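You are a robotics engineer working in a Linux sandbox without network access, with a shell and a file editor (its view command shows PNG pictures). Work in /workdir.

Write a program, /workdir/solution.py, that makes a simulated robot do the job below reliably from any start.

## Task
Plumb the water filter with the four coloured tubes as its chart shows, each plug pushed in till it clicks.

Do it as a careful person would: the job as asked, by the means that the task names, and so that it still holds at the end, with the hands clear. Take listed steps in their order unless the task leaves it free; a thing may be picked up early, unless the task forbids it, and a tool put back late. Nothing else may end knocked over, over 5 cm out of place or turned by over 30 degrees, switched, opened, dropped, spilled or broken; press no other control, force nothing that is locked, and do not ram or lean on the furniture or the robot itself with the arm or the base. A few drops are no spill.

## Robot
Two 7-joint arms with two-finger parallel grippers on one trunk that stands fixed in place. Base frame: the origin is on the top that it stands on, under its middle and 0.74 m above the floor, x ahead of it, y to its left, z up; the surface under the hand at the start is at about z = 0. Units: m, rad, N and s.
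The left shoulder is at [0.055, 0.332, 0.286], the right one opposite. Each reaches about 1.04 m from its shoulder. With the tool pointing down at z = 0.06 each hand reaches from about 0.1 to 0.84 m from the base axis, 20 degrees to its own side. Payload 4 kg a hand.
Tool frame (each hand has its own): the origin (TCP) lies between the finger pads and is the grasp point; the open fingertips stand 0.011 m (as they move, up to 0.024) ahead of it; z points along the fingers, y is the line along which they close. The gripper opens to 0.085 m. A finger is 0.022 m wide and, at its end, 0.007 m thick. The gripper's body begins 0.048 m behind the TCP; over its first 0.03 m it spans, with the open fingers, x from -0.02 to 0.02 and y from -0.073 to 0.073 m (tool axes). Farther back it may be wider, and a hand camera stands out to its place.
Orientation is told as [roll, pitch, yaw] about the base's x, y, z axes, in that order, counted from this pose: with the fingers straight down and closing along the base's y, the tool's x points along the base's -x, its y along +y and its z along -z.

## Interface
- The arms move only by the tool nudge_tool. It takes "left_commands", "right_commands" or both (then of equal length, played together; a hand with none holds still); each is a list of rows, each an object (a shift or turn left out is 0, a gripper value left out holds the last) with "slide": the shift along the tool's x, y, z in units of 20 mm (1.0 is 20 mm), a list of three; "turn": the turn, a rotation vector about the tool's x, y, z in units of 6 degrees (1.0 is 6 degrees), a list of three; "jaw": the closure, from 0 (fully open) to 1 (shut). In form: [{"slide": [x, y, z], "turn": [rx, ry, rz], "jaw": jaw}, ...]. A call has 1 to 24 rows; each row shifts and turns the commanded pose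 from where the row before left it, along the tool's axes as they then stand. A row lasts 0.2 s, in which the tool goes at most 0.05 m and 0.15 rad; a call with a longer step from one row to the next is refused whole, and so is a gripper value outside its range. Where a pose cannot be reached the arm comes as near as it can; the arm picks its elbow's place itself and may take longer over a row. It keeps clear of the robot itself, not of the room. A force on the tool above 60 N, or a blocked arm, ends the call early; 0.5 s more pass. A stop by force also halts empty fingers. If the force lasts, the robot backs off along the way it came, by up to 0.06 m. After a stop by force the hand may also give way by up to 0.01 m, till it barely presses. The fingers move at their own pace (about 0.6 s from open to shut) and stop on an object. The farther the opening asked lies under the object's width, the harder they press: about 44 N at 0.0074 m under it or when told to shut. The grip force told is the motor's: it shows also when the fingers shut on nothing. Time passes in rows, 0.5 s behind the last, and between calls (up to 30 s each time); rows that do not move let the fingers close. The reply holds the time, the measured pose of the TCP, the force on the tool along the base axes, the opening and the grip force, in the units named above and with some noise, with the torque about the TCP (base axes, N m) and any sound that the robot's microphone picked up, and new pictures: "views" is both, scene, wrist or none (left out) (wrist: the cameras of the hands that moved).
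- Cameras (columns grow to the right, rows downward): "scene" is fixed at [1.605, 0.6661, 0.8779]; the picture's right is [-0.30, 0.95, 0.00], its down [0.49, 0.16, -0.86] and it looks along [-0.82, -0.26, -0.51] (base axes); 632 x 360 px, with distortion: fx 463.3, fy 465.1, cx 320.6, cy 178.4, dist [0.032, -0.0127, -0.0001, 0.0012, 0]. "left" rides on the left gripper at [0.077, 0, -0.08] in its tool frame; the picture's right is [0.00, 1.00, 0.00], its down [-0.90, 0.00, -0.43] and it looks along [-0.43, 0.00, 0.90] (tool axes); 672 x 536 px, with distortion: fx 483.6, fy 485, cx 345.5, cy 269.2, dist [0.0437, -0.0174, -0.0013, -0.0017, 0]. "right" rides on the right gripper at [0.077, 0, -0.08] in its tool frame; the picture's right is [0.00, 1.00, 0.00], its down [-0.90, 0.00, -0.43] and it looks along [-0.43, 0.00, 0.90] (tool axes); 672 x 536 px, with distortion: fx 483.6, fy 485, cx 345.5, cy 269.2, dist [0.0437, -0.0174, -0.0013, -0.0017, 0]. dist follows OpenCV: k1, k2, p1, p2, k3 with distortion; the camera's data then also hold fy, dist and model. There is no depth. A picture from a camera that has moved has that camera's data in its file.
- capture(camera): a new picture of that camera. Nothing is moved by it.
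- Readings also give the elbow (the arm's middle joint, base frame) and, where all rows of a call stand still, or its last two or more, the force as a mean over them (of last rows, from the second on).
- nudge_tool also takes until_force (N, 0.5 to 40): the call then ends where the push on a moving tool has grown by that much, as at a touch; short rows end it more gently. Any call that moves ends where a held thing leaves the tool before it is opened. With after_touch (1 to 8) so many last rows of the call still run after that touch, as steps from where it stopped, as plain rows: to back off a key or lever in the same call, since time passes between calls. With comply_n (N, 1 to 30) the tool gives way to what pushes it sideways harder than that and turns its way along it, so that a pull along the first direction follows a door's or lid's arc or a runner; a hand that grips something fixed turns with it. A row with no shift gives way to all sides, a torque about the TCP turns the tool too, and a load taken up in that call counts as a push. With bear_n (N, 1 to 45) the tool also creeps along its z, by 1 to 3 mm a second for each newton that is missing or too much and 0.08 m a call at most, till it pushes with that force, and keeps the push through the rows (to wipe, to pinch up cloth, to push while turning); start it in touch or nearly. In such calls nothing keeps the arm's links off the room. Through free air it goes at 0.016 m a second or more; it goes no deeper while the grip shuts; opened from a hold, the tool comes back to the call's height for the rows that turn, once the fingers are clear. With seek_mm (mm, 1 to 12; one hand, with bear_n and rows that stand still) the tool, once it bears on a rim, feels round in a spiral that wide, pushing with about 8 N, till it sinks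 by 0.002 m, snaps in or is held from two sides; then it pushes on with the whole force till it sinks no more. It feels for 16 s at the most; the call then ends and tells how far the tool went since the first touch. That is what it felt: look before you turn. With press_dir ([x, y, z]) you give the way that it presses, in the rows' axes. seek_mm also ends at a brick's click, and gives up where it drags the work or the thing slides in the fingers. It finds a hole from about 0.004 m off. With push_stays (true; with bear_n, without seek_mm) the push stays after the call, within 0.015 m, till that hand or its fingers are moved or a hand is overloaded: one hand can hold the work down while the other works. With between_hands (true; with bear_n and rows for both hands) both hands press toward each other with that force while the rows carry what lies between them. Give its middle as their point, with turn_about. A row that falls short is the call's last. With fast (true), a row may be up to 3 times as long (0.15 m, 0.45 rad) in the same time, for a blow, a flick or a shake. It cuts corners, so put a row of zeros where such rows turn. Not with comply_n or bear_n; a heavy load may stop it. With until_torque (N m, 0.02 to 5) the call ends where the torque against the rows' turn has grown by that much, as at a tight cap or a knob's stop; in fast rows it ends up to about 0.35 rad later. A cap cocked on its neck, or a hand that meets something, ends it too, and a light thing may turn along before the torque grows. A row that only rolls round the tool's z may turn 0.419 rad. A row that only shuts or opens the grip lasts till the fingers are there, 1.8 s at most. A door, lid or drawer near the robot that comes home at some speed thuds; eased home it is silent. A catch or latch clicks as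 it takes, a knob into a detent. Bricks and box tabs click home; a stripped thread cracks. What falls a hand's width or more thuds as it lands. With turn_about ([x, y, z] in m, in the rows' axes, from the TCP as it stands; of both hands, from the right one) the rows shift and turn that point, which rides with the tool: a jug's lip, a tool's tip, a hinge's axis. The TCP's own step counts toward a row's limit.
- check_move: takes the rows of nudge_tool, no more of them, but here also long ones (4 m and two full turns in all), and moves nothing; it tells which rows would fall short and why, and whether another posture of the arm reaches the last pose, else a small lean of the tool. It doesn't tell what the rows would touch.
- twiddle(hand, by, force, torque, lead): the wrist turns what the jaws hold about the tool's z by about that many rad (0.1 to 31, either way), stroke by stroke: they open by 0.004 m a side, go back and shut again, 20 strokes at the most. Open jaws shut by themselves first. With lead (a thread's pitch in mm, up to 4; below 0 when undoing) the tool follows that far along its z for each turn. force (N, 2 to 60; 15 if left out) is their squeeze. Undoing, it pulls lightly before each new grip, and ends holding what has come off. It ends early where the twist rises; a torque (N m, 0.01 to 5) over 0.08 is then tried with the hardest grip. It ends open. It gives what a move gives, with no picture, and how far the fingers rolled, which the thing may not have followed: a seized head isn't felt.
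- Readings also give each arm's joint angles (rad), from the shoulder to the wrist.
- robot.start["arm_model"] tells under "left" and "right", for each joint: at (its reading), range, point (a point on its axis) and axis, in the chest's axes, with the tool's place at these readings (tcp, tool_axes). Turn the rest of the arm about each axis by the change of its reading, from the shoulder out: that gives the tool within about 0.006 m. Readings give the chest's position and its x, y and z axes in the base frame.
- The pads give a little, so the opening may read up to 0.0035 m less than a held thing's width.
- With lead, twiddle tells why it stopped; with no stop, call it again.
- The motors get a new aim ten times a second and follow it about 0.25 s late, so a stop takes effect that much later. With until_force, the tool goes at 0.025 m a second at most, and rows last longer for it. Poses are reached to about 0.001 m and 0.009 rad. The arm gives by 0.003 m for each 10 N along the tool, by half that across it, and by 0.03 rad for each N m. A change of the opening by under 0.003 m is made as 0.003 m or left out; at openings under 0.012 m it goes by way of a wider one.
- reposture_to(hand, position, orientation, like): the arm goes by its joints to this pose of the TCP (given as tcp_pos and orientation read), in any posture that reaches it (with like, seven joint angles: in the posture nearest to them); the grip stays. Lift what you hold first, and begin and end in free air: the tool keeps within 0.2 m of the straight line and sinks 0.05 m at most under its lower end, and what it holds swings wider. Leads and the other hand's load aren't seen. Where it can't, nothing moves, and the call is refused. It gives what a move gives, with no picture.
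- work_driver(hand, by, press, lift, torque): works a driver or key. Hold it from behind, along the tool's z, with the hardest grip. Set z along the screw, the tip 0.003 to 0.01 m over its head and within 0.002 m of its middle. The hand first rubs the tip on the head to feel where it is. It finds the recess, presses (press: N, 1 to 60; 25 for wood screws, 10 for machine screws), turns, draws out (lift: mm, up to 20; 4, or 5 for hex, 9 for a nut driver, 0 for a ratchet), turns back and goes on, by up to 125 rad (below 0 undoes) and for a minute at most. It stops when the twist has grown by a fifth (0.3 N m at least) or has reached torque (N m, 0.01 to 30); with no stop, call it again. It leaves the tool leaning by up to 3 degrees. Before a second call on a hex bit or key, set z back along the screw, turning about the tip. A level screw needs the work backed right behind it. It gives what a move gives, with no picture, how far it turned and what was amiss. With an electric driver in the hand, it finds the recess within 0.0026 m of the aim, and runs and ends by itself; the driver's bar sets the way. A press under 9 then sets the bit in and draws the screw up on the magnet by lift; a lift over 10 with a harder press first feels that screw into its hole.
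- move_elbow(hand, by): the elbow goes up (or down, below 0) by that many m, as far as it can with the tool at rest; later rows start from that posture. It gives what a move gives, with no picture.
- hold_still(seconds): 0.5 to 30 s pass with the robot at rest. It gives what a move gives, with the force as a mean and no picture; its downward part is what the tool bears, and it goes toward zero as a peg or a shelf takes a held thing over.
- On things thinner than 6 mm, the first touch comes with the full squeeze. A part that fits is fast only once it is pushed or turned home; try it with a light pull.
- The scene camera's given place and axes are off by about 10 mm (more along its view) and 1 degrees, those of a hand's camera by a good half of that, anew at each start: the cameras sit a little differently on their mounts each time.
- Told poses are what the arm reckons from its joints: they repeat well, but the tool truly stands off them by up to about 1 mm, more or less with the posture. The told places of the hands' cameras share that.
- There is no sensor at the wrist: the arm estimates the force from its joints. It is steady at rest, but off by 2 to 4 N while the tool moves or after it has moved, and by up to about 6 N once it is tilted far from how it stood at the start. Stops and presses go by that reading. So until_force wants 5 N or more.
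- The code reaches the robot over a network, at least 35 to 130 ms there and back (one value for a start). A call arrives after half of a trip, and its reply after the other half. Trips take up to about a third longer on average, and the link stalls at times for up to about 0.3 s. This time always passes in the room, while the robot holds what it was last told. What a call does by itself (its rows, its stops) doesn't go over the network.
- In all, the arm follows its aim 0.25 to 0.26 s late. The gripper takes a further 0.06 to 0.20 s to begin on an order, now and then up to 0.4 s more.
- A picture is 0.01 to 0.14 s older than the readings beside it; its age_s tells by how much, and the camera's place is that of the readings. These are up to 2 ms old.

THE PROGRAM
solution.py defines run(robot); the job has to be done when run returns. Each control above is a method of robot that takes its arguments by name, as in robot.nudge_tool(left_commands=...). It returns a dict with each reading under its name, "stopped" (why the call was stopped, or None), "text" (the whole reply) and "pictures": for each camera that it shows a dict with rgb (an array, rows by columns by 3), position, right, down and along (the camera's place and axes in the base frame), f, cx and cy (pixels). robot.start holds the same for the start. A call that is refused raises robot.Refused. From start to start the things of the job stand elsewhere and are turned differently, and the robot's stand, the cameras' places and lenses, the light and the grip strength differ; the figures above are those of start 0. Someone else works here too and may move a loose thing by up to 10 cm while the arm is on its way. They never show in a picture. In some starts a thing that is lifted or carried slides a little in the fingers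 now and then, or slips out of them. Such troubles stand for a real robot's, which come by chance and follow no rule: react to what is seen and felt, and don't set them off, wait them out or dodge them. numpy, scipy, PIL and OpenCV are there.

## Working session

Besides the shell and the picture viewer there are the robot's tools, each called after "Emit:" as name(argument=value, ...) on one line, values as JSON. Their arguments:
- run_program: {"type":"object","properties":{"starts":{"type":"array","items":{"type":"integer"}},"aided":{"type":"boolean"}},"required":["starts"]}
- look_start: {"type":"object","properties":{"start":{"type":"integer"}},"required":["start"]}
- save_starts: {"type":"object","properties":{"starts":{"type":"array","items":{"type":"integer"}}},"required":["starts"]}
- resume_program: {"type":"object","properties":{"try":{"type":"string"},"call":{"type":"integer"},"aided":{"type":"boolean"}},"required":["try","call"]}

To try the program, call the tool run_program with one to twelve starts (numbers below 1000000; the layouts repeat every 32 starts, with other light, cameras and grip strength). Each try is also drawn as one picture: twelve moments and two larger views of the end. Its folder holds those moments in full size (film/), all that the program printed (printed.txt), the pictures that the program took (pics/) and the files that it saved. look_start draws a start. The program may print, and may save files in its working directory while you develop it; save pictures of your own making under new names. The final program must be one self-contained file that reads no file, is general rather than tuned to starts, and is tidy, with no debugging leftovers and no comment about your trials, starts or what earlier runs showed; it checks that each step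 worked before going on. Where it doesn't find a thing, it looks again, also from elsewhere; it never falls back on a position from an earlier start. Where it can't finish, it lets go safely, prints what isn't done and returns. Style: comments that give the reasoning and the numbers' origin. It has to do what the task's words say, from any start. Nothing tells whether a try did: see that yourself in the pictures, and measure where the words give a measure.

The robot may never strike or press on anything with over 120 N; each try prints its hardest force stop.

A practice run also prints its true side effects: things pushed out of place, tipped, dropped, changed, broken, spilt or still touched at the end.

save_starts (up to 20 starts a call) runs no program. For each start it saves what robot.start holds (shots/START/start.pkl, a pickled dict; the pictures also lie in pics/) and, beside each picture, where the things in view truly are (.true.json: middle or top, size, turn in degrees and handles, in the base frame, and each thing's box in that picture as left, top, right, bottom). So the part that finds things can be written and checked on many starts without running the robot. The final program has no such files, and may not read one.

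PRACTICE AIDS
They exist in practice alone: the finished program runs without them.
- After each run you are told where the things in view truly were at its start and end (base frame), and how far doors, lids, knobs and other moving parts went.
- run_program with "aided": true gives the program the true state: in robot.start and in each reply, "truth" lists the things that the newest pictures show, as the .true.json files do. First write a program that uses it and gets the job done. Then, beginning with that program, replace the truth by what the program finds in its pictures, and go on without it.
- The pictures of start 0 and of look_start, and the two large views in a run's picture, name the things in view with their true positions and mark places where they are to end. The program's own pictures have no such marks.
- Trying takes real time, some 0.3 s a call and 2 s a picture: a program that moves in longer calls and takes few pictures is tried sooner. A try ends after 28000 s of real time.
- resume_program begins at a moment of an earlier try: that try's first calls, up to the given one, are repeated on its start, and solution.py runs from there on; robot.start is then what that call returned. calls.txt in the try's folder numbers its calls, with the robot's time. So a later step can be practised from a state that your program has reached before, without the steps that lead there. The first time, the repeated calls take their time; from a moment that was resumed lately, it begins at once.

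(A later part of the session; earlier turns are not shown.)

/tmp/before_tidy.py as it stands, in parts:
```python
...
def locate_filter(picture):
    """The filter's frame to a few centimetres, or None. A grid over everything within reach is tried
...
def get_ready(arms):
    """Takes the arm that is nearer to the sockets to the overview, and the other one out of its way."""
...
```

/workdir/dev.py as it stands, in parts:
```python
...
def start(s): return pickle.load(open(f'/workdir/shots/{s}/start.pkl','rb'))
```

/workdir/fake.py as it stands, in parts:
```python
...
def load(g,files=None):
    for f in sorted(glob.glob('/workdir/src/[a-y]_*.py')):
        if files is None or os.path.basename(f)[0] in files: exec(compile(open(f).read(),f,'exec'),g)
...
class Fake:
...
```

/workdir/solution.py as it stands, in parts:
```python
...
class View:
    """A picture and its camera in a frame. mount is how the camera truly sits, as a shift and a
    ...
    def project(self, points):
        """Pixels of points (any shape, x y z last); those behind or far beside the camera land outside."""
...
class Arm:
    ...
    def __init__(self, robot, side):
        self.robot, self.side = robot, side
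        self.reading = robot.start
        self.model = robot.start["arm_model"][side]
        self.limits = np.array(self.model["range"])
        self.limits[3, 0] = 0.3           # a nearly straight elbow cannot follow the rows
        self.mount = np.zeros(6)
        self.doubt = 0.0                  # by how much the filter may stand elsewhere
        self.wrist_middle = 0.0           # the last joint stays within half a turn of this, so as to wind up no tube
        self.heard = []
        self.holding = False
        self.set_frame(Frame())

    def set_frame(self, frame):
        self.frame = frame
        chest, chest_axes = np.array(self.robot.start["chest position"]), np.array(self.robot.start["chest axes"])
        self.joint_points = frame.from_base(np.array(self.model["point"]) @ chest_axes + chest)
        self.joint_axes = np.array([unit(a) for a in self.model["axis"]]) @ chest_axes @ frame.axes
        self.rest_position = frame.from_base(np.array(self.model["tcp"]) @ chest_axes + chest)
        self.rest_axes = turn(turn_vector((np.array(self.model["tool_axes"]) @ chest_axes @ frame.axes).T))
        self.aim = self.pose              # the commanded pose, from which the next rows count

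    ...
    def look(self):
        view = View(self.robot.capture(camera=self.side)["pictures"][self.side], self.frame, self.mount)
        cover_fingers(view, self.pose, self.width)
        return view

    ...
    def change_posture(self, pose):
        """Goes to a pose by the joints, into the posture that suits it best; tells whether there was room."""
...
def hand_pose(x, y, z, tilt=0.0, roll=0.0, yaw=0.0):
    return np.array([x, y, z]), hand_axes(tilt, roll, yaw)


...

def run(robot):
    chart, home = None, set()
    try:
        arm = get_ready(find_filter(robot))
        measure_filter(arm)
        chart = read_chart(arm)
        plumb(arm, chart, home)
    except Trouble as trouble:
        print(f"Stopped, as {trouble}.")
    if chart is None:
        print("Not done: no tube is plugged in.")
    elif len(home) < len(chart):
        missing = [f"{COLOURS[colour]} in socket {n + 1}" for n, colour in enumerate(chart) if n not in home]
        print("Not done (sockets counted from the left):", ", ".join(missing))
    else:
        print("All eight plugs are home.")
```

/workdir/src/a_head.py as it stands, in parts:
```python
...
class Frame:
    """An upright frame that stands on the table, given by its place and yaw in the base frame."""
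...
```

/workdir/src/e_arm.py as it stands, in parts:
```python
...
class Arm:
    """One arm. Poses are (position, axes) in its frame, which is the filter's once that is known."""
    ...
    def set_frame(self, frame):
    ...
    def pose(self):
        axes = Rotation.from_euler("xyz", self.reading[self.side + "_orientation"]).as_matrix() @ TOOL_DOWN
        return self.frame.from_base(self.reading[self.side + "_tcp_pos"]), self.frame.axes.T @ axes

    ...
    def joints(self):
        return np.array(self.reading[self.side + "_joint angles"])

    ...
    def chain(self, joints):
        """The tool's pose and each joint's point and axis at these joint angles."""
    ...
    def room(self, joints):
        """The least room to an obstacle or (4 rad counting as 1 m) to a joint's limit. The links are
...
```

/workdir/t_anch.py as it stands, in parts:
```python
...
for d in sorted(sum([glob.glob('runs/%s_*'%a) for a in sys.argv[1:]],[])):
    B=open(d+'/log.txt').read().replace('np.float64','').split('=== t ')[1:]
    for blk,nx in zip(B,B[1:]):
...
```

Emit:
run_program(starts=[224,225,226,227,228,229,230,231,232,233,234,235])

```text
start 224: the program ran to its end; ended at 9 s after 5 calls; force stops 0; side effects: none; picture: runs/038_start224/film.png
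truly, at the start (base frame, m): red tube middle [0.749, 0.393, 0.004]; red tube plug middle [0.63, 0.399, 0.008], turned 68.0 degrees; red tube plug middle [0.66, 0.473, 0.008], turned 68.0 degrees; yellow tube middle [0.542, 0.228, 0.004]; yellow tube plug middle [0.423, 0.246, 0.008], turned 61.0 degrees; yellow tube plug middle [0.462, 0.317, 0.008], turned 61.0 degrees; green tube middle [0.835, 0.465, 0.004]; green tube plug middle [0.721, 0.501, 0.008], turned 53.0 degrees; green tube plug middle [0.77, 0.565, 0.008], turned 53.0 degrees; blue tube middle [0.654, 0.282, 0.004]; blue tube plug middle [0.538, 0.31, 0.008], turned 57.0 degrees; blue tube plug middle [0.582, 0.377, 0.008], turned 57.0 degrees
truly, at the end (base frame, m): red tube middle [0.749, 0.393, 0.004]; red tube plug middle [0.63, 0.399, 0.008], turned 68.0 degrees; red tube plug middle [0.66, 0.473, 0.008], turned 68.0 degrees; yellow tube middle [0.542, 0.228, 0.004]; yellow tube plug middle [0.423, 0.246, 0.008], turned 61.0 degrees; yellow tube plug middle [0.462, 0.317, 0.008], turned 61.0 degrees; green tube middle [0.835, 0.465, 0.004]; green tube plug middle [0.721, 0.501, 0.008], turned 53.0 degrees; green tube plug middle [0.77, 0.565, 0.008], turned 53.0 degrees; blue tube middle [0.654, 0.282, 0.004]; blue tube plug middle [0.538, 0.31, 0.008], turned 57.0 degrees; blue tube plug middle [0.582, 0.377, 0.008], turned 57.0 degrees
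Stopped, as stopped (left hand): the arm was blocked (forearm on something outside); the commanded pose is now the measured one.
Not done: no tube is plugged in.

start 225: the program ran to its end; ended at 611 s after 368 calls; force stops 0; side effects: none; picture: runs/038_start225/film.png
truly, at the start (base frame, m): red tube middle [0.652, 0.287, 0.004]; red tube plug middle [0.557, 0.363, 0.008], turned 34.0 degrees; red tube plug middle [0.631, 0.404, 0.008], turned 29.0 degrees; yellow tube middle [0.501, 0.205, 0.004]; yellow tube plug middle [0.39, 0.249, 0.008], turned 49.0 degrees; yellow tube plug middle [0.443, 0.309, 0.008], turned 49.0 degrees; green tube middle [0.756, 0.376, 0.004]; green tube plug middle [0.656, 0.443, 0.008], turned 36.0 degrees; green tube plug middle [0.721, 0.491, 0.008], turned 36.0 degrees; blue tube middle [0.626, 0.309, 0.009]; blue tube plug middle [0.506, 0.306, 0.008], turned 69.0 degrees; blue tube plug middle [0.538, 0.397, 0.008], turned 64.0 degrees
truly, at the end (base frame, m): red tube middle [0.514, 0.307, 0.022]; red tube plug middle [0.374, 0.314, 0.04], turned 45.0 degrees; red tube plug middle [0.508, 0.448, 0.04], turned 44.0 degrees; yellow tube middle [0.559, 0.349, 0.023]; yellow tube plug middle [0.423, 0.363, 0.04], turned 46.0 degrees; yellow tube plug middle [0.545, 0.485, 0.04], turned 44.0 degrees; green tube middle [0.6, 0.391, 0.026]; green tube plug middle [0.46, 0.4, 0.04], turned 45.0 degrees; green tube plug middle [0.593, 0.533, 0.04], turned 44.0 degrees; blue tube middle [0.733, 0.516, 0.023]; blue tube plug middle [0.63, 0.569, 0.04], turned 44.0 degrees; blue tube plug middle [0.678, 0.618, 0.04], turned 45.0 degrees
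All eight plugs are home.

start 226: the program ran to its end; ended at 800 s after 492 calls; force stops 0; side effects: none; picture: runs/038_start226/film.png
truly, at the start (base frame, m): red tube middle [0.716, 0.402, 0.004]; red tube plug middle [0.604, 0.424, 0.008], turned 66.0 degrees; red tube plug middle [0.637, 0.497, 0.008], turned 66.0 degrees; yellow tube middle [0.579, 0.168, 0.004]; yellow tube plug middle [0.467, 0.211, 0.008], turned 49.0 degrees; yellow tube plug middle [0.52, 0.272, 0.008], turned 49.0 degrees; green tube middle [0.827, 0.421, 0.004]; green tube plug middle [0.718, 0.47, 0.008], turned 46.0 degrees; green tube plug middle [0.773, 0.528, 0.008], turned 46.0 degrees; blue tube middle [0.569, 0.299, 0.004]; blue tube plug middle [0.461, 0.35, 0.008], turned 45.0 degrees; blue tube plug middle [0.518, 0.407, 0.008], turned 45.0 degrees
truly, at the end (base frame, m): red tube middle [0.507, 0.301, 0.021]; red tube plug middle [0.375, 0.314, 0.04], turned 45.0 degrees; red tube plug middle [0.508, 0.447, 0.04], turned 44.0 degrees; yellow tube middle [0.559, 0.349, 0.023]; yellow tube plug middle [0.423, 0.363, 0.04], turned 46.0 degrees; yellow tube plug middle [0.545, 0.485, 0.04], turned 44.0 degrees; green tube middle [0.6, 0.391, 0.026]; green tube plug middle [0.46, 0.4, 0.04], turned 45.0 degrees; green tube plug middle [0.593, 0.533, 0.04], turned 44.0 degrees; blue tube middle [0.733, 0.516, 0.023]; blue tube plug middle [0.63, 0.569, 0.04], turned 44.0 degrees; blue tube plug middle [0.679, 0.618, 0.04], turned 45.0 degrees
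All eight plugs are home.

start 227: the program ran to its end; ended at 522 s after 320 calls; force stops 0; side effects: none; picture: runs/038_start227/film.png
truly, at the start (base frame, m): red tube middle [0.674, 0.358, 0.004]; red tube plug middle [0.596, 0.449, 0.008], turned 21.0 degrees; red tube plug middle [0.671, 0.478, 0.008], turned 21.0 degrees; yellow tube middle [0.654, 0.226, 0.004]; yellow tube plug middle [0.539, 0.257, 0.008], turned 55.0 degrees; yellow tube plug middle [0.584, 0.323, 0.008], turned 55.0 degrees; green tube middle [0.788, 0.475, 0.004]; green tube plug middle [0.684, 0.535, 0.008], turned 41.0 degrees; green tube plug middle [0.744, 0.587, 0.008], turned 41.0 degrees; blue tube middle [0.584, 0.267, 0.008]; blue tube plug middle [0.48, 0.323, 0.008], turned 39.0 degrees; blue tube plug middle [0.542, 0.374, 0.008], turned 40.0 degrees
truly, at the end (base frame, m): red tube middle [0.515, 0.307, 0.025]; red tube plug middle [0.375, 0.314, 0.04], turned 46.0 degrees; red tube plug middle [0.508, 0.448, 0.04], turned 44.0 degrees; yellow tube middle [0.559, 0.349, 0.023]; yellow tube plug middle [0.423, 0.363, 0.04], turned 45.0 degrees; yellow tube plug middle [0.545, 0.485, 0.04], turned 45.0 degrees; green tube middle [0.6, 0.391, 0.028]; green tube plug middle [0.46, 0.4, 0.04], turned 45.0 degrees; green tube plug middle [0.593, 0.533, 0.04], turned 45.0 degrees; blue tube middle [0.734, 0.521, 0.029]; blue tube plug middle [0.63, 0.57, 0.04], turned 45.0 degrees; blue tube plug middle [0.678, 0.618, 0.04], turned 45.0 degrees
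All eight plugs are home.

start 228: the program ran to its end; ended at 580 s after 358 calls; force stops 0; side effects: none; picture: runs/038_start228/film.png
truly, at the start (base frame, m): red tube middle [0.706, 0.415, 0.004]; red tube plug middle [0.595, 0.457, 0.008], turned 50.0 degrees; red tube plug middle [0.646, 0.518, 0.008], turned 50.0 degrees; yellow tube middle [0.542, 0.214, 0.004]; yellow tube plug middle [0.426, 0.244, 0.008], turned 56.0 degrees; yellow tube plug middle [0.471, 0.31, 0.008], turned 56.0 degrees; green tube middle [0.792, 0.508, 0.004]; green tube plug middle [0.683, 0.557, 0.008], turned 46.0 degrees; green tube plug middle [0.738, 0.615, 0.008], turned 46.0 degrees; blue tube middle [0.643, 0.308, 0.004]; blue tube plug middle [0.525, 0.331, 0.008], turned 59.0 degrees; blue tube plug middle [0.566, 0.4, 0.008], turned 59.0 degrees
truly, at the end (base frame, m): red tube middle [0.514, 0.308, 0.022]; red tube plug middle [0.374, 0.314, 0.04], turned 45.0 degrees; red tube plug middle [0.508, 0.448, 0.04], turned 44.0 degrees; yellow tube middle [0.559, 0.349, 0.023]; yellow tube plug middle [0.423, 0.363, 0.04], turned 46.0 degrees; yellow tube plug middle [0.545, 0.485, 0.04], turned 44.0 degrees; green tube middle [0.599, 0.391, 0.026]; green tube plug middle [0.46, 0.4, 0.04], turned 45.0 degrees; green tube plug middle [0.593, 0.533, 0.04], turned 44.0 degrees; blue tube middle [0.733, 0.516, 0.023]; blue tube plug middle [0.63, 0.57, 0.04], turned 45.0 degrees; blue tube plug middle [0.678, 0.618, 0.04], turned 45.0 degrees
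All eight plugs are home.

start 229: the program ran to its end; ended at 541 s after 313 calls; force stops 0; side effects: none; picture: runs/038_start229/film.png
truly, at the start (base frame, m): red tube middle [0.725, 0.349, 0.004]; red tube plug middle [0.617, 0.401, 0.008], turned 44.0 degrees; red tube plug middle [0.675, 0.457, 0.008], turned 45.0 degrees; yellow tube middle [0.563, 0.141, 0.004]; yellow tube plug middle [0.46, 0.201, 0.008], turned 40.0 degrees; yellow tube plug middle [0.521, 0.253, 0.008], turned 40.0 degrees; green tube middle [0.837, 0.379, 0.004]; green tube plug middle [0.717, 0.388, 0.008], turned 66.0 degrees; green tube plug middle [0.752, 0.465, 0.008], turned 64.0 degrees; blue tube middle [0.574, 0.274, 0.004]; blue tube plug middle [0.493, 0.365, 0.008], turned 19.0 degrees; blue tube plug middle [0.568, 0.392, 0.008], turned 19.0 degrees
truly, at the end (base frame, m): red tube middle [0.518, 0.311, 0.024]; red tube plug middle [0.375, 0.314, 0.04], turned 45.0 degrees; red tube plug middle [0.508, 0.448, 0.04], turned 45.0 degrees; yellow tube middle [0.542, 0.345, 0.026]; yellow tube plug middle [0.423, 0.363, 0.04], turned 45.0 degrees; yellow tube plug middle [0.545, 0.485, 0.04], turned 45.0 degrees; green tube middle [0.599, 0.389, 0.034]; green tube plug middle [0.46, 0.4, 0.04], turned 45.0 degrees; green tube plug middle [0.593, 0.533, 0.04], turned 44.0 degrees; blue tube middle [0.737, 0.52, 0.023]; blue tube plug middle [0.63, 0.57, 0.04], turned 45.0 degrees; blue tube plug middle [0.678, 0.618, 0.04], turned 45.0 degrees
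All eight plugs are home.

start 230: the program ran to its end; ended at 537 s after 329 calls; force stops 0; side effects: none; picture: runs/038_start230/film.png
truly, at the start (base frame, m): red tube middle [0.659, 0.378, 0.007]; red tube plug middle [0.57, 0.459, 0.008], turned 24.0 degrees; red tube plug middle [0.644, 0.491, 0.008], turned 24.0 degrees; yellow tube middle [0.493, 0.21, 0.004]; yellow tube plug middle [0.384, 0.259, 0.008], turned 46.0 degrees; yellow tube plug middle [0.439, 0.317, 0.008], turned 46.0 degrees; green tube middle [0.791, 0.328, 0.004]; green tube plug middle [0.693, 0.398, 0.008], turned 35.0 degrees; green tube plug middle [0.759, 0.444, 0.008], turned 35.0 degrees; blue tube middle [0.583, 0.296, 0.004]; blue tube plug middle [0.483, 0.361, 0.008], turned 38.0 degrees; blue tube plug middle [0.546, 0.409, 0.008], turned 38.0 degrees
truly, at the end (base frame, m): red tube middle [0.519, 0.311, 0.026]; red tube plug middle [0.375, 0.314, 0.04], turned 46.0 degrees; red tube plug middle [0.508, 0.448, 0.04], turned 45.0 degrees; yellow tube middle [0.558, 0.349, 0.022]; yellow tube plug middle [0.423, 0.363, 0.04], turned 45.0 degrees; yellow tube plug middle [0.545, 0.485, 0.04], turned 44.0 degrees; green tube middle [0.6, 0.391, 0.029]; green tube plug middle [0.46, 0.4, 0.04], turned 45.0 degrees; green tube plug middle [0.593, 0.533, 0.04], turned 45.0 degrees; blue tube middle [0.733, 0.516, 0.023]; blue tube plug middle [0.63, 0.569, 0.04], turned 44.0 degrees; blue tube plug middle [0.678, 0.618, 0.04], turned 45.0 degrees
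All eight plugs are home.

start 231: the program ran to its end; ended at 599 s after 361 calls; force stops 0; side effects: none; picture: runs/038_start231/film.png
truly, at the start (base frame, m): red tube middle [0.672, 0.296, 0.006]; red tube plug middle [0.566, 0.346, 0.008], turned 46.0 degrees; red tube plug middle [0.61, 0.398, 0.008], turned 49.0 degrees; yellow tube middle [0.516, 0.154, 0.004]; yellow tube plug middle [0.433, 0.241, 0.008], turned 24.0 degrees; yellow tube plug middle [0.506, 0.274, 0.008], turned 24.0 degrees; green tube middle [0.787, 0.459, 0.004]; green tube plug middle [0.7, 0.542, 0.008], turned 27.0 degrees; green tube plug middle [0.772, 0.578, 0.008], turned 27.0 degrees; blue tube middle [0.6, 0.302, 0.004]; blue tube plug middle [0.492, 0.352, 0.008], turned 44.0 degrees; blue tube plug middle [0.547, 0.41, 0.008], turned 46.0 degrees
truly, at the end (base frame, m): red tube middle [0.516, 0.308, 0.029]; red tube plug middle [0.508, 0.448, 0.04], turned -136.0 degrees; red tube plug middle [0.375, 0.314, 0.04], turned -135.0 degrees; yellow tube middle [0.559, 0.349, 0.022]; yellow tube plug middle [0.423, 0.363, 0.04], turned 45.0 degrees; yellow tube plug middle [0.545, 0.485, 0.04], turned 44.0 degrees; green tube middle [0.6, 0.391, 0.029]; green tube plug middle [0.46, 0.4, 0.04], turned 45.0 degrees; green tube plug middle [0.593, 0.533, 0.04], turned 45.0 degrees; blue tube middle [0.733, 0.516, 0.023]; blue tube plug middle [0.63, 0.569, 0.04], turned 44.0 degrees; blue tube plug middle [0.678, 0.618, 0.04], turned 45.0 degrees
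All eight plugs are home.

start 232: the program ran to its end; ended at 643 s after 383 calls; force stops 0; side effects: none; picture: runs/038_start232/film.png
truly, at the start (base frame, m): red tube middle [0.401, -0.7, 0.004]; red tube plug middle [0.438, -0.586, 0.008], turned -37.0 degrees; red tube plug middle [0.501, -0.634, 0.008], turned -37.0 degrees; yellow tube middle [0.173, -0.486, 0.004]; yellow tube plug middle [0.271, -0.419, 0.008], turned -75.0 degrees; yellow tube plug middle [0.292, -0.496, 0.008], turned -75.0 degrees; green tube middle [0.583, -0.789, 0.004]; green tube plug middle [0.566, -0.67, 0.008], turned -11.0 degrees; green tube plug middle [0.644, -0.686, 0.008], turned -11.0 degrees; blue tube middle [0.344, -0.544, 0.004]; blue tube plug middle [0.37, -0.427, 0.008], turned -32.0 degrees; blue tube plug middle [0.438, -0.47, 0.008], turned -32.0 degrees
truly, at the end (base frame, m): red tube middle [0.343, -0.48, 0.022]; red tube plug middle [0.349, -0.34, 0.04], turned -45.0 degrees; red tube plug middle [0.483, -0.473, 0.04], turned -45.0 degrees; yellow tube middle [0.385, -0.524, 0.024]; yellow tube plug middle [0.399, -0.388, 0.04], turned -44.0 degrees; yellow tube plug middle [0.52, -0.509, 0.04], turned -45.0 degrees; green tube middle [0.428, -0.566, 0.027]; green tube plug middle [0.435, -0.425, 0.04], turned -45.0 degrees; green tube plug middle [0.568, -0.558, 0.04], turned -45.0 degrees; blue tube middle [0.552, -0.698, 0.023]; blue tube plug middle [0.605, -0.594, 0.04], turned -45.0 degrees; blue tube plug middle [0.654, -0.643, 0.04], turned -45.0 degrees
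All eight plugs are home.

start 233: the program ran to its end; ended at 643 s after 398 calls; force stops 0; side effects: none; picture: runs/038_start233/film.png
truly, at the start (base frame, m): red tube middle [0.714, 0.396, 0.004]; red tube plug middle [0.6, 0.431, 0.008], turned 54.0 degrees; red tube plug middle [0.648, 0.495, 0.008], turned 54.0 degrees; yellow tube middle [0.499, 0.162, 0.004]; yellow tube plug middle [0.392, 0.216, 0.008], turned 43.0 degrees; yellow tube plug middle [0.45, 0.271, 0.008], turned 43.0 degrees; green tube middle [0.822, 0.459, 0.004]; green tube plug middle [0.718, 0.52, 0.008], turned 40.0 degrees; green tube plug middle [0.78, 0.571, 0.008], turned 40.0 degrees; blue tube middle [0.589, 0.303, 0.004]; blue tube plug middle [0.477, 0.343, 0.008], turned 51.0 degrees; blue tube plug middle [0.528, 0.405, 0.008], turned 51.0 degrees
truly, at the end (base frame, m): red tube middle [0.514, 0.308, 0.022]; red tube plug middle [0.374, 0.314, 0.04], turned 45.0 degrees; red tube plug middle [0.508, 0.448, 0.04], turned 45.0 degrees; yellow tube middle [0.559, 0.349, 0.023]; yellow tube plug middle [0.423, 0.363, 0.04], turned 46.0 degrees; yellow tube plug middle [0.545, 0.485, 0.04], turned 44.0 degrees; green tube middle [0.6, 0.391, 0.026]; green tube plug middle [0.46, 0.4, 0.04], turned 45.0 degrees; green tube plug middle [0.593, 0.533, 0.04], turned 45.0 degrees; blue tube middle [0.733, 0.516, 0.023]; blue tube plug middle [0.63, 0.57, 0.04], turned 45.0 degrees; blue tube plug middle [0.678, 0.618, 0.04], turned 44.0 degrees
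All eight plugs are home.

start 234: the program ran to its end; ended at 686 s after 414 calls; force stops 0; side effects: none; picture: runs/038_start234/film.png
truly, at the start (base frame, m): red tube middle [0.362, -0.597, 0.004]; red tube plug middle [0.41, -0.487, 0.008], turned -43.0 degrees; red tube plug middle [0.469, -0.542, 0.008], turned -43.0 degrees; yellow tube middle [0.202, -0.475, 0.004]; yellow tube plug middle [0.286, -0.39, 0.008], turned -65.0 degrees; yellow tube plug middle [0.321, -0.463, 0.008], turned -65.0 degrees; green tube middle [0.562, -0.684, 0.004]; green tube plug middle [0.587, -0.567, 0.008], turned -31.0 degrees; green tube plug middle [0.655, -0.609, 0.008], turned -31.0 degrees; blue tube middle [0.414, -0.542, 0.008]; blue tube plug middle [0.461, -0.434, 0.008], turned -46.0 degrees; blue tube plug middle [0.517, -0.491, 0.008], turned -45.0 degrees
truly, at the end (base frame, m): red tube middle [0.378, -0.444, 0.022]; red tube plug middle [0.518, -0.437, 0.04], turned -46.0 degrees; yellow tube middle [0.419, -0.489, 0.027]; green tube middle [0.462, -0.529, 0.024]; green tube plug middle [0.603, -0.522, 0.04], turned -45.0 degrees; blue tube middle [0.59, -0.663, 0.029]; blue tube plug middle [0.64, -0.559, 0.04], turned -45.0 degrees; blue tube plug middle [0.689, -0.608, 0.04], turned -45.0 degrees; chrome dome cover middle [0.776, -0.79, 0.016], turned -45.0 degrees; new cartridge middle [0.725, -0.868, 0.039], turned -45.0 degrees; worn cartridge middle [0.853, -0.755, 0.039], turned -45.0 degrees; brass ring nut middle [0.733, -0.967, 0.008], turned -45.0 degrees
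All eight plugs are home.

start 235: the program ran to its end; ended at 594 s after 367 calls; force stops 0; side effects: none; picture: runs/038_start235/film.png
truly, at the start (base frame, m): red tube middle [0.672, 0.386, 0.006]; red tube plug middle [0.579, 0.461, 0.008], turned 32.0 degrees; red tube plug middle [0.647, 0.503, 0.008], turned 32.0 degrees; yellow tube middle [0.508, 0.208, 0.004]; yellow tube plug middle [0.404, 0.266, 0.008], turned 41.0 degrees; yellow tube plug middle [0.464, 0.319, 0.008], turned 41.0 degrees; green tube middle [0.762, 0.473, 0.004]; green tube plug middle [0.666, 0.546, 0.008], turned 33.0 degrees; green tube plug middle [0.733, 0.59, 0.008], turned 33.0 degrees; blue tube middle [0.694, 0.313, 0.004]; blue tube plug middle [0.586, 0.366, 0.008], turned 44.0 degrees; blue tube plug middle [0.644, 0.422, 0.008], turned 44.0 degrees
truly, at the end (base frame, m): red tube middle [0.515, 0.307, 0.023]; red tube plug middle [0.374, 0.314, 0.04], turned 46.0 degrees; red tube plug middle [0.508, 0.448, 0.04], turned 44.0 degrees; yellow tube middle [0.559, 0.349, 0.025]; yellow tube plug middle [0.423, 0.363, 0.04], turned 45.0 degrees; yellow tube plug middle [0.545, 0.485, 0.04], turned 45.0 degrees; green tube middle [0.6, 0.391, 0.027]; green tube plug middle [0.46, 0.4, 0.04], turned 45.0 degrees; green tube plug middle [0.593, 0.533, 0.04], turned 44.0 degrees; blue tube middle [0.733, 0.516, 0.023]; blue tube plug middle [0.629, 0.569, 0.04], turned 44.0 degrees; blue tube plug middle [0.678, 0.618, 0.04], turned 44.0 degrees
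All eight plugs are home.
```

```bash
cd /workdir && ls runs/038_start224 runs/038_start224/*/ && cut -c1-600 runs/038_start224/calls.txt
```

```text
runs/038_start224:
calls.txt
film
film.png
pics
printed.txt
solution.py

runs/038_start224/film/:
00_0s.png
01_0s.png
02_0s.png
03_0s.png
04_0s.png
05_0s.png
06_6s.png
07_6s.png
08_6s.png
09_6s.png
10_9s.png
11_9s.png

runs/038_start224/pics/:
000_left.json
000_left.png
000_right.json
000_right.png
000_scene.json
000_scene.png
001_scene.json
001_scene.png
1 0.1 s capture
2 4.5 s reposture_to
3 6.3 s reposture_to
4 7.3 s reposture_to
5 9.1 s reposture_to
```

View /workdir/runs/038_start224/film.png

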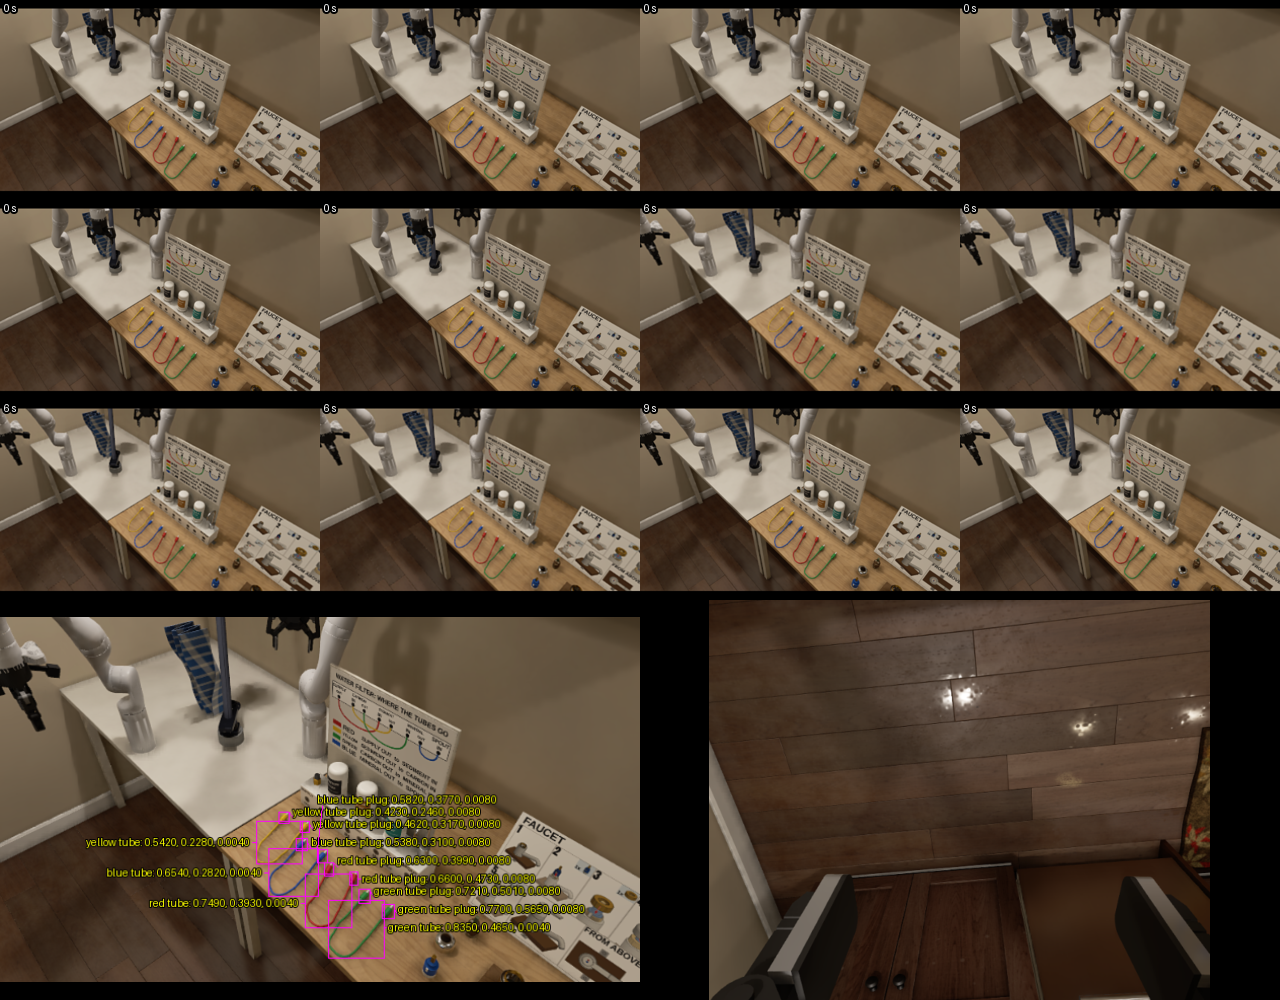

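Emit:
save_starts(starts=[224])

```text
shots/224: start.pkl, pics/000_scene.true.json, pics/000_right.true.json, pics/000_left.true.json
```

```bash
cd /workdir && sed -n 20,80p fake.py; cat dev.py | head -30; ls shots | tr '\n' ' '; f=$(ls runs/*_start96/log.txt | tail -1); head -14 $f | sed 's/np.float64//g' | cut -c1-230
```

```text
        for a in s.f.values(): a.set_frame(s.frame)
        s.q={d:s.k[d].joints for d in s.k}; s.aim={d:s.k[d].pose for d in s.k}; s.log=[]; s.calls=0; s.reposts=0
    def reply(s):
        s.st=dict(s.st); s.calls+=1
        for d in s.k:
            p,A=s.k[d].chain(s.q[d])[0]
            s.st[d+'_tcp_pos']=list(p); s.st[d+'_orientation']=list(Rotation.from_matrix(A@TOOL_DOWN).as_euler('xyz')); s.st[d+'_joint angles']=list(s.q[d])
        return s.st
    def nudge_tool(s,left_commands=None,right_commands=None,**k):
        d='left' if left_commands else 'right'
        for r in left_commands or right_commands:
            p,A=s.aim[d]; s.aim[d]=(p+A@np.array(r.get('slide',[0,0,0]))*0.02,A@turn(np.array(r.get('turn',[0,0,0]))*np.radians(6)))
            s.q[d]=np.clip(s.k[d].solve(s.q[d],s.aim[d],4)[0],*s.k[d].limits.T); s.log.append(s.f[d].room(s.q[d]))
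        return s.reply()
    def reposture_to(s,hand,position,orientation,like):
        s.aim[hand]=(np.array(position),Rotation.from_euler('xyz',orientation).as_matrix()@TOOL_DOWN); s.reposts+=1
        q=s.k[hand].solve(np.array(like),s.aim[hand],5)[0]
        for t in np.linspace(s.q[hand],q,5): s.log.append(s.f[hand].room(t))
        s.q[hand]=q; return s.reply()
import numpy as np, cv2, pickle, json
def K(p): return np.array([[p['f'],0,p['cx']],[0,p['fy'],p['cy']],[0,0,1.]])
def Rm(p): return np.array([p['right'],p['down'],p['along']],float)
def ray(p,uv):
    n=cv2.undistortPoints(np.array(uv,float).reshape(-1,1,2),K(p),np.array(p['dist'],float)).reshape(-1,2)
    return np.c_[n,np.ones(len(n))]@Rm(p)
def hit(p,uv,n,d):
    r=ray(p,uv);o=np.array(p['position']);n=np.array(n,float)
    return o+r*((d-o@n)/(r@n))[:,None]
def start(s): return pickle.load(open(f'/workdir/shots/{s}/start.pkl','rb'))
0 1 10 107 109 11 115 119 12 123 126 13 139 14 15 152 16 17 18 19 2 20 21 22 224 23 24 25 26 27 28 29 3 30 31 32 33 34 35 36 37 38 39 4 40 41 42 43 44 45 46 47 48 49 5 50 51 52 53 54 55 56 57 58 59 6 60 61 62 63 65 7 75 77 8 9 91 97    . 1 t4 repost p [427.9, -482.9, 484.4] off [191.1, -30.7, 0.6] [0.2, -0.0, -24.1] F [-1.6, 3.1, 1.7] w 0.0852 q [0.38, 0.43, -0.04, 0.73, 0.02, 1.98, 2.31] room 0.009 
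   . 2 t6 repost p [589.3, -587.9, 484.0] off [162.2, -105.2, -0.2] [0.3, 0.1, -24.0] F [-2.0, 2.9, 1.3] w 0.0852 q [-0.02, 0.43, 0.0, 0.73, -0.0, 1.98, 2.32] room 0.009 
   . 3 t7 repost p [-91.6, -275.5, 499.5] off [0.1, -0.2, 39.9] [0.2, 0.0, 0.0] F [0.9, -0.3, -1.5] w 0.0852 q [-0.98, -0.22, -0.53, 1.39, -0.12, 1.94, -2.72] room 0.002 
   . 4 t8 repost p [-91.8, -275.2, 534.8] off [-0.2, 0.1, 35.2] [4.6, -1.7, -0.0] F [2.0, -0.7, -1.7] w 0.0852 q [-0.98, -0.24, -0.49, 1.28, -0.13, 1.98, -2.7] room -0.010 
   . 5 t10 repost p [-29.7, -282.1, 534.8] off [62.0, -6.9, -0.2] [-0.5, 2.0, -35.0] F [0.6, -0.5, -0.4] w 0.0852 q [-0.74, -0.13, -0.6, 1.21, -0.08, 1.97, -2.42] room -0.008 
   . 6 t12 repost p [32.7, -288.9, 535.0] off [62.7, -7.0, 0.2] [-0.5, 1.5, -34.8] F [0.9, -0.8, 0.1] w 0.0852 q [-0.54, 0.03, -0.76, 1.09, 0.01, 1.98, -2.14] room -0.000 
   . 7 t14 repost p [90.0, -295.9, 535.0] off [57.6, -7.1, 0.1] [0.9, -0.3, -32.2] F [-0.2, 0.1, 0.4] w 0.0852 q [-0.11, 0.14, -0.52, 0.99, 0.06, 1.98, -1.74] room 0.007 
   . 8 t14 repost p [91.1, -292.4, 530.6] off [1.1, 2.9, -4.4] [-0.2, 0.6, -2.7] F [-2.1, -0.9, 1.2] w 0.0852 q [-0.12, 0.15, -0.53, 0.99, 0.06, 1.98, -1.69] room 0.008 
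   . 9 t17 repost p [102.9, -256.9, 480.9] off [11.9, 35.5, -50.2] [-1.6, 6.1, -36.1] F [-0.0, 0.4, -0.9] w 0.0852 q [0.06, 0.24, -0.29, 1.03, 0.09, 1.94, -1.0] room 0.017 
   . 10 t20 repost p [115.6, -221.0, 431.3] off [12.3, 35.9, -49.5] [-3.0, 4.1, -35.9] F [1.9, -1.3, 1.4] w 0.0852 q [0.15, 0.32, -0.14, 1.08, 0.13, 1.86, -0.32] room 0.037 
   . 11 t23 repost p [127.9, -185.3, 380.5] off [12.4, 36.0, -50.0] [-4.6, 5.9, -36.0] F [2.2, 0.1, 0.7] w 0.0852 q [0.23, 0.42, -0.02, 1.12, 0.18, 1.78, 0.35] room 0.051 
   . 12 t25 repost p [140.3, -149.9, 329.9] off [12.6, 35.7, -50.4] [-5.4, 8.2, -36.0] F [0.7, 0.4, 0.2] w 0.0852 q [0.33, 0.51, 0.1, 1.16, 0.24, 1.66, 1.0] room 0.042 
   . 13 LOOK
overview [0.53, 0.48, -0.01, 5.48] 11.260708777502998
```

```bash
cd /workdir && cat > t_st.py <<'EOF'
from fake import *
import fake
for n in map(int,sys.argv[1:]):
    r=Fake(n); r.st['text']=''; r.st['stopped']=None
    true=Frame(0.526,0.481,np.radians(-45)) if r.frame.numbers[1]>0 else r.frame
    pic=json_pic=None
    import json; from PIL import Image
    fr=locate_filter(r.start['pictures']['scene']); print(n,'rough',fr.numbers,np.degrees(fr.numbers[2])%360,'mean',r.frame.numbers)
    arms=[Arm(r,x) for x in('left','right')]; [a.set_frame(fr) for a in arms]
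    print(' start',arms[0].pose[0],arms[0].joints,'shoulder',arms[0].joint_points[1])
    old=Arm.reposture
    def rp(a,j,pose=None):
        old(a,j,pose); t=r.f[a.side]; (p,A),pts,h=t.chain(a.joints)
        print('  ',a.side,'tcp',p,'q',a.joints.round(2),'elbow',pts[3],'wrist',pts[5],'room %.3f'%t.room(a.joints))
    Arm.reposture=rp; get_ready(arms); Arm.reposture=old
EOF
python t_st.py 224 0 32
```

```text
224 rough [0.504 0.423 5.498] 315.0338158081295 mean [ 0.505  0.468 -0.785]
 start [-0.082 -0.28   0.51 ] [ 1.201 -0.318  0.536  1.408  0.176  2.004  2.529] shoulder [-0.247 -0.375  0.286]
   right tcp [ 0.419 -0.419  0.46 ] q [ 0.44  0.49  0.01  0.72 -0.01  1.93  2.27] elbow [ 0.322 -0.696  0.658] wrist [ 0.419 -0.419  0.77 ] room 0.020
   right tcp [ 0.6   -0.536  0.46 ] q [-0.01  0.49  0.01  0.72 -0.01  1.93  2.27] elbow [ 0.393 -0.745  0.658] wrist [ 0.6   -0.536  0.77 ] room 0.020
   left tcp [-0.05  -0.312  0.535] q [ 1.19 -0.38  0.45  1.36  0.2   1.98  2.48] elbow [-0.358 -0.346  0.677] wrist [-0.092 -0.319  0.842] room -0.021
   left tcp [ 0.021 -0.32   0.535] q [ 1.14 -0.16  0.52  1.24  0.12  1.97  2.26] elbow [-0.273 -0.385  0.702] wrist [ 0.003 -0.334  0.844] room 0.011
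   left tcp [ 0.093 -0.329  0.535] q [1.09 0.05 0.57 1.07 0.04 1.98 1.99] elbow [-0.192 -0.414  0.706] wrist [ 0.084 -0.352  0.844] room 0.008
   left tcp [ 0.122 -0.332  0.535] q [1.1  0.11 0.58 1.02 0.03 1.96 1.86] elbow [-0.167 -0.422  0.704] wrist [ 0.109 -0.363  0.843] room 0.012
   left tcp [ 0.13  -0.307  0.501] q [ 1.01  0.21  0.63  1.02 -0.02  1.98  1.78] elbow [-0.125 -0.426  0.696] wrist [ 0.154 -0.334  0.808] room 0.008
   left tcp [ 0.144 -0.266  0.444] q [ 0.95  0.31  0.68  1.12 -0.03  1.87  1.57] elbow [-0.087 -0.427  0.686] wrist [ 0.193 -0.297  0.748] room 0.036
   left tcp [ 0.158 -0.224  0.387] q [ 0.9   0.43  0.74  1.18 -0.05  1.77  1.35] elbow [-0.038 -0.425  0.667] wrist [ 0.23  -0.262  0.686] room 0.061
   left tcp [ 0.172 -0.182  0.33 ] q [ 0.84  0.58  0.8   1.18 -0.09  1.69  1.12] elbow [ 0.018 -0.418  0.635] wrist [ 0.267 -0.227  0.621] room 0.081
0 rough [0.476 0.473 5.51 ] 315.6744292408884 mean [ 0.505  0.468 -0.785]
 start [-0.077 -0.216  0.511] [-1.126 -0.227 -0.597  1.342 -0.138  1.986 -2.658] shoulder [-0.203 -0.394  0.286]
   right tcp [ 0.417 -0.403  0.46 ] q [ 0.45  0.53  0.01  0.65 -0.    1.96  2.24] elbow [ 0.325 -0.679  0.649] wrist [ 0.416 -0.403  0.769] room 0.012
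   right tcp [ 0.61  -0.526  0.46 ] q [-0.01  0.53  0.01  0.65 -0.01  1.96  2.24] elbow [ 0.406 -0.733  0.649] wrist [ 0.61  -0.526  0.769] room 0.012
   left tcp [-0.099 -0.233  0.535] q [-1.13 -0.28 -0.53  1.3  -0.17  1.98 -2.61] elbow [-0.183 -0.528  0.689] wrist [-0.109 -0.264  0.843] room 0.008
   left tcp [-0.043 -0.239  0.535] q [-0.79 -0.18 -0.51  1.25 -0.16  1.95 -2.31] elbow [-0.223 -0.49   0.699] wrist [-0.074 -0.253  0.843] room 0.014
   left tcp [ 0.014 -0.245  0.535] q [-0.38 -0.05 -0.39  1.16 -0.13  1.95 -1.98] elbow [-0.231 -0.429  0.706] wrist [-0.023 -0.238  0.842] room 0.015
   left tcp [ 0.068 -0.251  0.535] q [-0.01  0.08 -0.19  1.04 -0.12  1.98 -1.55] elbow [-0.198 -0.384  0.705] wrist [ 0.038 -0.227  0.842] room 0.008
   left tcp [ 0.069 -0.251  0.534] q [ 0.    0.09 -0.18  1.04 -0.12  1.98 -1.53] elbow [-0.197 -0.383  0.705] wrist [ 0.039 -0.226  0.841] room 0.008
   left tcp [ 0.081 -0.229  0.483] q [ 0.25  0.16  0.13  1.12 -0.11  1.93 -0.85] elbow [-0.161 -0.372  0.701] wrist [ 0.083 -0.195  0.79 ] room 0.020
   left tcp [ 0.093 -0.208  0.432] q [ 0.47  0.25  0.39  1.19 -0.09  1.86 -0.16] elbow [-0.116 -0.372  0.692] wrist [ 0.129 -0.181  0.738] room 0.037
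   left tcp [ 0.105 -0.187  0.381] q [ 0.66  0.36  0.63  1.25 -0.06  1.77  0.51] elbow [-0.066 -0.386  0.678] wrist [ 0.176 -0.185  0.682] room 0.062
   left tcp [ 0.117 -0.165  0.33 ] q [ 0.85  0.48  0.84  1.35 -0.03  1.6   1.17] elbow [-0.018 -0.418  0.657] wrist [ 0.214 -0.209  0.621] room 0.103
32 rough [0.534 0.46  5.472] 313.5432805971962 mean [ 0.505  0.468 -0.785]
 start [-0.059 -0.329  0.522] [ 0.894 -0.236  0.4    1.339  0.101  2.018  2.681] shoulder [-0.232 -0.428  0.286]
   right tcp [ 0.423 -0.454  0.46 ] q [ 0.41  0.39  0.02  0.88 -0.01  1.87  2.34] elbow [ 0.313 -0.733  0.676] wrist [ 0.423 -0.454  0.77 ] room 0.035
   right tcp [ 0.578 -0.558  0.46 ] q [-0.    0.39  0.02  0.88 -0.01  1.87  2.34] elbow [ 0.366 -0.77   0.676] wrist [ 0.578 -0.558  0.77 ] room 0.035
   left tcp [ 0.03  -0.323  0.523] q [ 0.85 -0.08  0.29  1.23  0.1   1.98  2.29] elbow [-0.247 -0.404  0.706] wrist [ 0.035 -0.345  0.831] room 0.008
   left tcp [ 0.101 -0.334  0.523] q [0.84 0.09 0.21 1.08 0.13 1.98 1.9 ] elbow [-0.18  -0.409  0.705] wrist [ 0.107 -0.375  0.829] room 0.009
   left tcp [ 0.107 -0.335  0.522] q [0.85 0.1  0.2  1.07 0.13 1.97 1.87] elbow [-0.174 -0.409  0.705] wrist [ 0.113 -0.377  0.829] room 0.009
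   left tcp [ 0.12  -0.29   0.478] q [0.73 0.21 0.21 1.09 0.15 1.95 1.69] elbow [-0.127 -0.402  0.697] wrist [ 0.169 -0.334  0.78 ] room 0.015
   left tcp [ 0.134 -0.239  0.429] q [0.62 0.29 0.19 1.16 0.18 1.84 1.46] elbow [-0.097 -0.386  0.688] wrist [ 0.199 -0.289  0.727] room 0.043
   left tcp [ 0.148 -0.189  0.379] q [0.5  0.4  0.15 1.17 0.21 1.75 1.21] elbow [-0.061 -0.361  0.673] wrist [ 0.229 -0.239  0.674] room 0.064
   left tcp [ 0.162 -0.138  0.33 ] q [0.4  0.53 0.11 1.13 0.23 1.69 0.95] elbow [-0.023 -0.326  0.649] wrist [ 0.257 -0.185  0.621] room 0.036
```

```bash
cd /workdir && cp solution.py final_038.py && cat src/[a-y]_*.py | grep -vE '^\s*log\(' > solution.py && cat >> solution.py <<'EOF'


def run(robot):
    import pickle
    f = Frame(0.520, 0.473, np.radians(-45))
    left, right = Arm(robot, "left"), None
EOF
python - <<'EOF'
import pickle
s=pickle.load(open('/workdir/shots/224/start.pkl','rb'))
src=open('/workdir/solution.py').read()
src=src[:src.rindex('def run(robot):')]+'''def run(robot):
    import pickle
    for k, v in %r.items():
        robot.start.setdefault(k, v)
    f = Frame(0.520, 0.473, np.radians(-45))
    left, right = Arm(robot, "left"), Arm(robot, "right")
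    left.set_frame(f); right.set_frame(f)
    (p, A), pts, h = left.chain(left.joints)
    print("left", left.joints, p.round(3), pts[3].round(3), pts[5].round(3), left.room(left.joints), left.force)
    for n, pose in enumerate([hand_pose(0.25, -0.5, 0.6, 75, 0, -15), hand_pose(0.12, -0.68, 0.62, 78, 0, -45), hand_pose(0.25, -0.45, 0.45, 85, 0, -10)]):
        try:
            print(right.change_posture(pose))
            v = right.look()
            pickle.dump(v.picture, open("shelf%%d.pkl" %% n, "wb"))
        except Trouble as e:
            print(e)
''' % {k:s[k] for k in ('arm_model','chest position','chest axes')}
open('/workdir/solution.py','w').write(src)
EOF
tail -c 900 solution.py
```

```text
0, -0.0002, -0.0007], [-0.0002, 1.0, 0.001], [0.0007, 0.001, -1.0]]}}, 'chest position': [-0.0002, -0.0001, 0.2859], 'chest axes': [[1.0, 0.0002, 0.0], [-0.0002, 1.0, 0.0], [0.0, 0.0, 1.0]]}.items():
        robot.start.setdefault(k, v)
    f = Frame(0.520, 0.473, np.radians(-45))
    left, right = Arm(robot, "left"), Arm(robot, "right")
    left.set_frame(f); right.set_frame(f)
    (p, A), pts, h = left.chain(left.joints)
    print("left", left.joints, p.round(3), pts[3].round(3), pts[5].round(3), left.room(left.joints), left.force)
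    for n, pose in enumerate([hand_pose(0.25, -0.5, 0.6, 75, 0, -15), hand_pose(0.12, -0.68, 0.62, 78, 0, -45), hand_pose(0.25, -0.45, 0.45, 85, 0, -10)]):
        try:
            print(right.change_posture(pose))
            v = right.look()
            pickle.dump(v.picture, open("shelf%d.pkl" % n, "wb"))
        except Trouble as e:
            print(e)
```

Emit:
resume_program(try="038_start224", call=5)

```text
start 224: the program ran to its end; ended at 44 s after 19 calls; force stops 0; side effects: none; picture: runs/040_start224/film.png
truly, at the start (base frame, m): red tube middle [0.749, 0.393, 0.004]; red tube plug middle [0.63, 0.399, 0.008], turned 68.0 degrees; red tube plug middle [0.66, 0.473, 0.008], turned 68.0 degrees; yellow tube middle [0.542, 0.228, 0.004]; yellow tube plug middle [0.423, 0.246, 0.008], turned 61.0 degrees; yellow tube plug middle [0.462, 0.317, 0.008], turned 61.0 degrees; green tube middle [0.835, 0.465, 0.004]; green tube plug middle [0.721, 0.501, 0.008], turned 53.0 degrees; green tube plug middle [0.77, 0.565, 0.008], turned 53.0 degrees; blue tube middle [0.654, 0.282, 0.004]; blue tube plug middle [0.538, 0.31, 0.008], turned 57.0 degrees; blue tube plug middle [0.582, 0.377, 0.008], turned 57.0 degrees
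truly, at the end (base frame, m): red tube middle [0.749, 0.393, 0.004]; red tube plug middle [0.63, 0.399, 0.008], turned 68.0 degrees; red tube plug middle [0.66, 0.473, 0.008], turned 68.0 degrees; yellow tube middle [0.542, 0.228, 0.004]; yellow tube plug middle [0.423, 0.246, 0.008], turned 61.0 degrees; yellow tube plug middle [0.462, 0.317, 0.008], turned 61.0 degrees; green tube middle [0.835, 0.465, 0.004]; green tube plug middle [0.721, 0.501, 0.008], turned 53.0 degrees; green tube plug middle [0.77, 0.565, 0.008], turned 53.0 degrees; blue tube middle [0.654, 0.282, 0.004]; blue tube plug middle [0.538, 0.31, 0.008], turned 57.0 degrees; blue tube plug middle [0.582, 0.377, 0.008], turned 57.0 degrees
left [ 1.183 -0.375  0.463  1.412  0.195  1.943  2.468] [-0.05  -0.327  0.52 ] [-0.362 -0.362  0.679] [-0.086 -0.334  0.828] -0.012949590953503537 [-1.76776695  1.48492424  0.3       ]
True
True
True
```

```bash
cd /workdir && cp final_038.py solution.py && cat > t_shelf.py <<'EOF'
from fake import *
from PIL import Image
f=Frame(0.520,0.473,np.radians(-45)); ims=[]
for n in range(3):
    v=View(pickle.load(open(f'runs/040_start224/shelf{n}.pkl','rb')),f); im=np.clip(v.rgb*1.3,0,255).astype(np.uint8).copy()
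    for a,b in (((-.22,-.8,.81),(-.22,.3,.81)),((-.09,-.22,.505),(-.09,.22,.505)),((-.09,-.22,.505),(-.09,-.22,.3))):
        for p in v.project(np.linspace(a,b,23)): cv2.circle(im,tuple(int(x) for x in p),1,(255,0,0),-1)
    ims.append(im)
Image.fromarray(np.hstack(ims)).save('v/a.png')
EOF
python t_shelf.py
```

```text
(no output)
```

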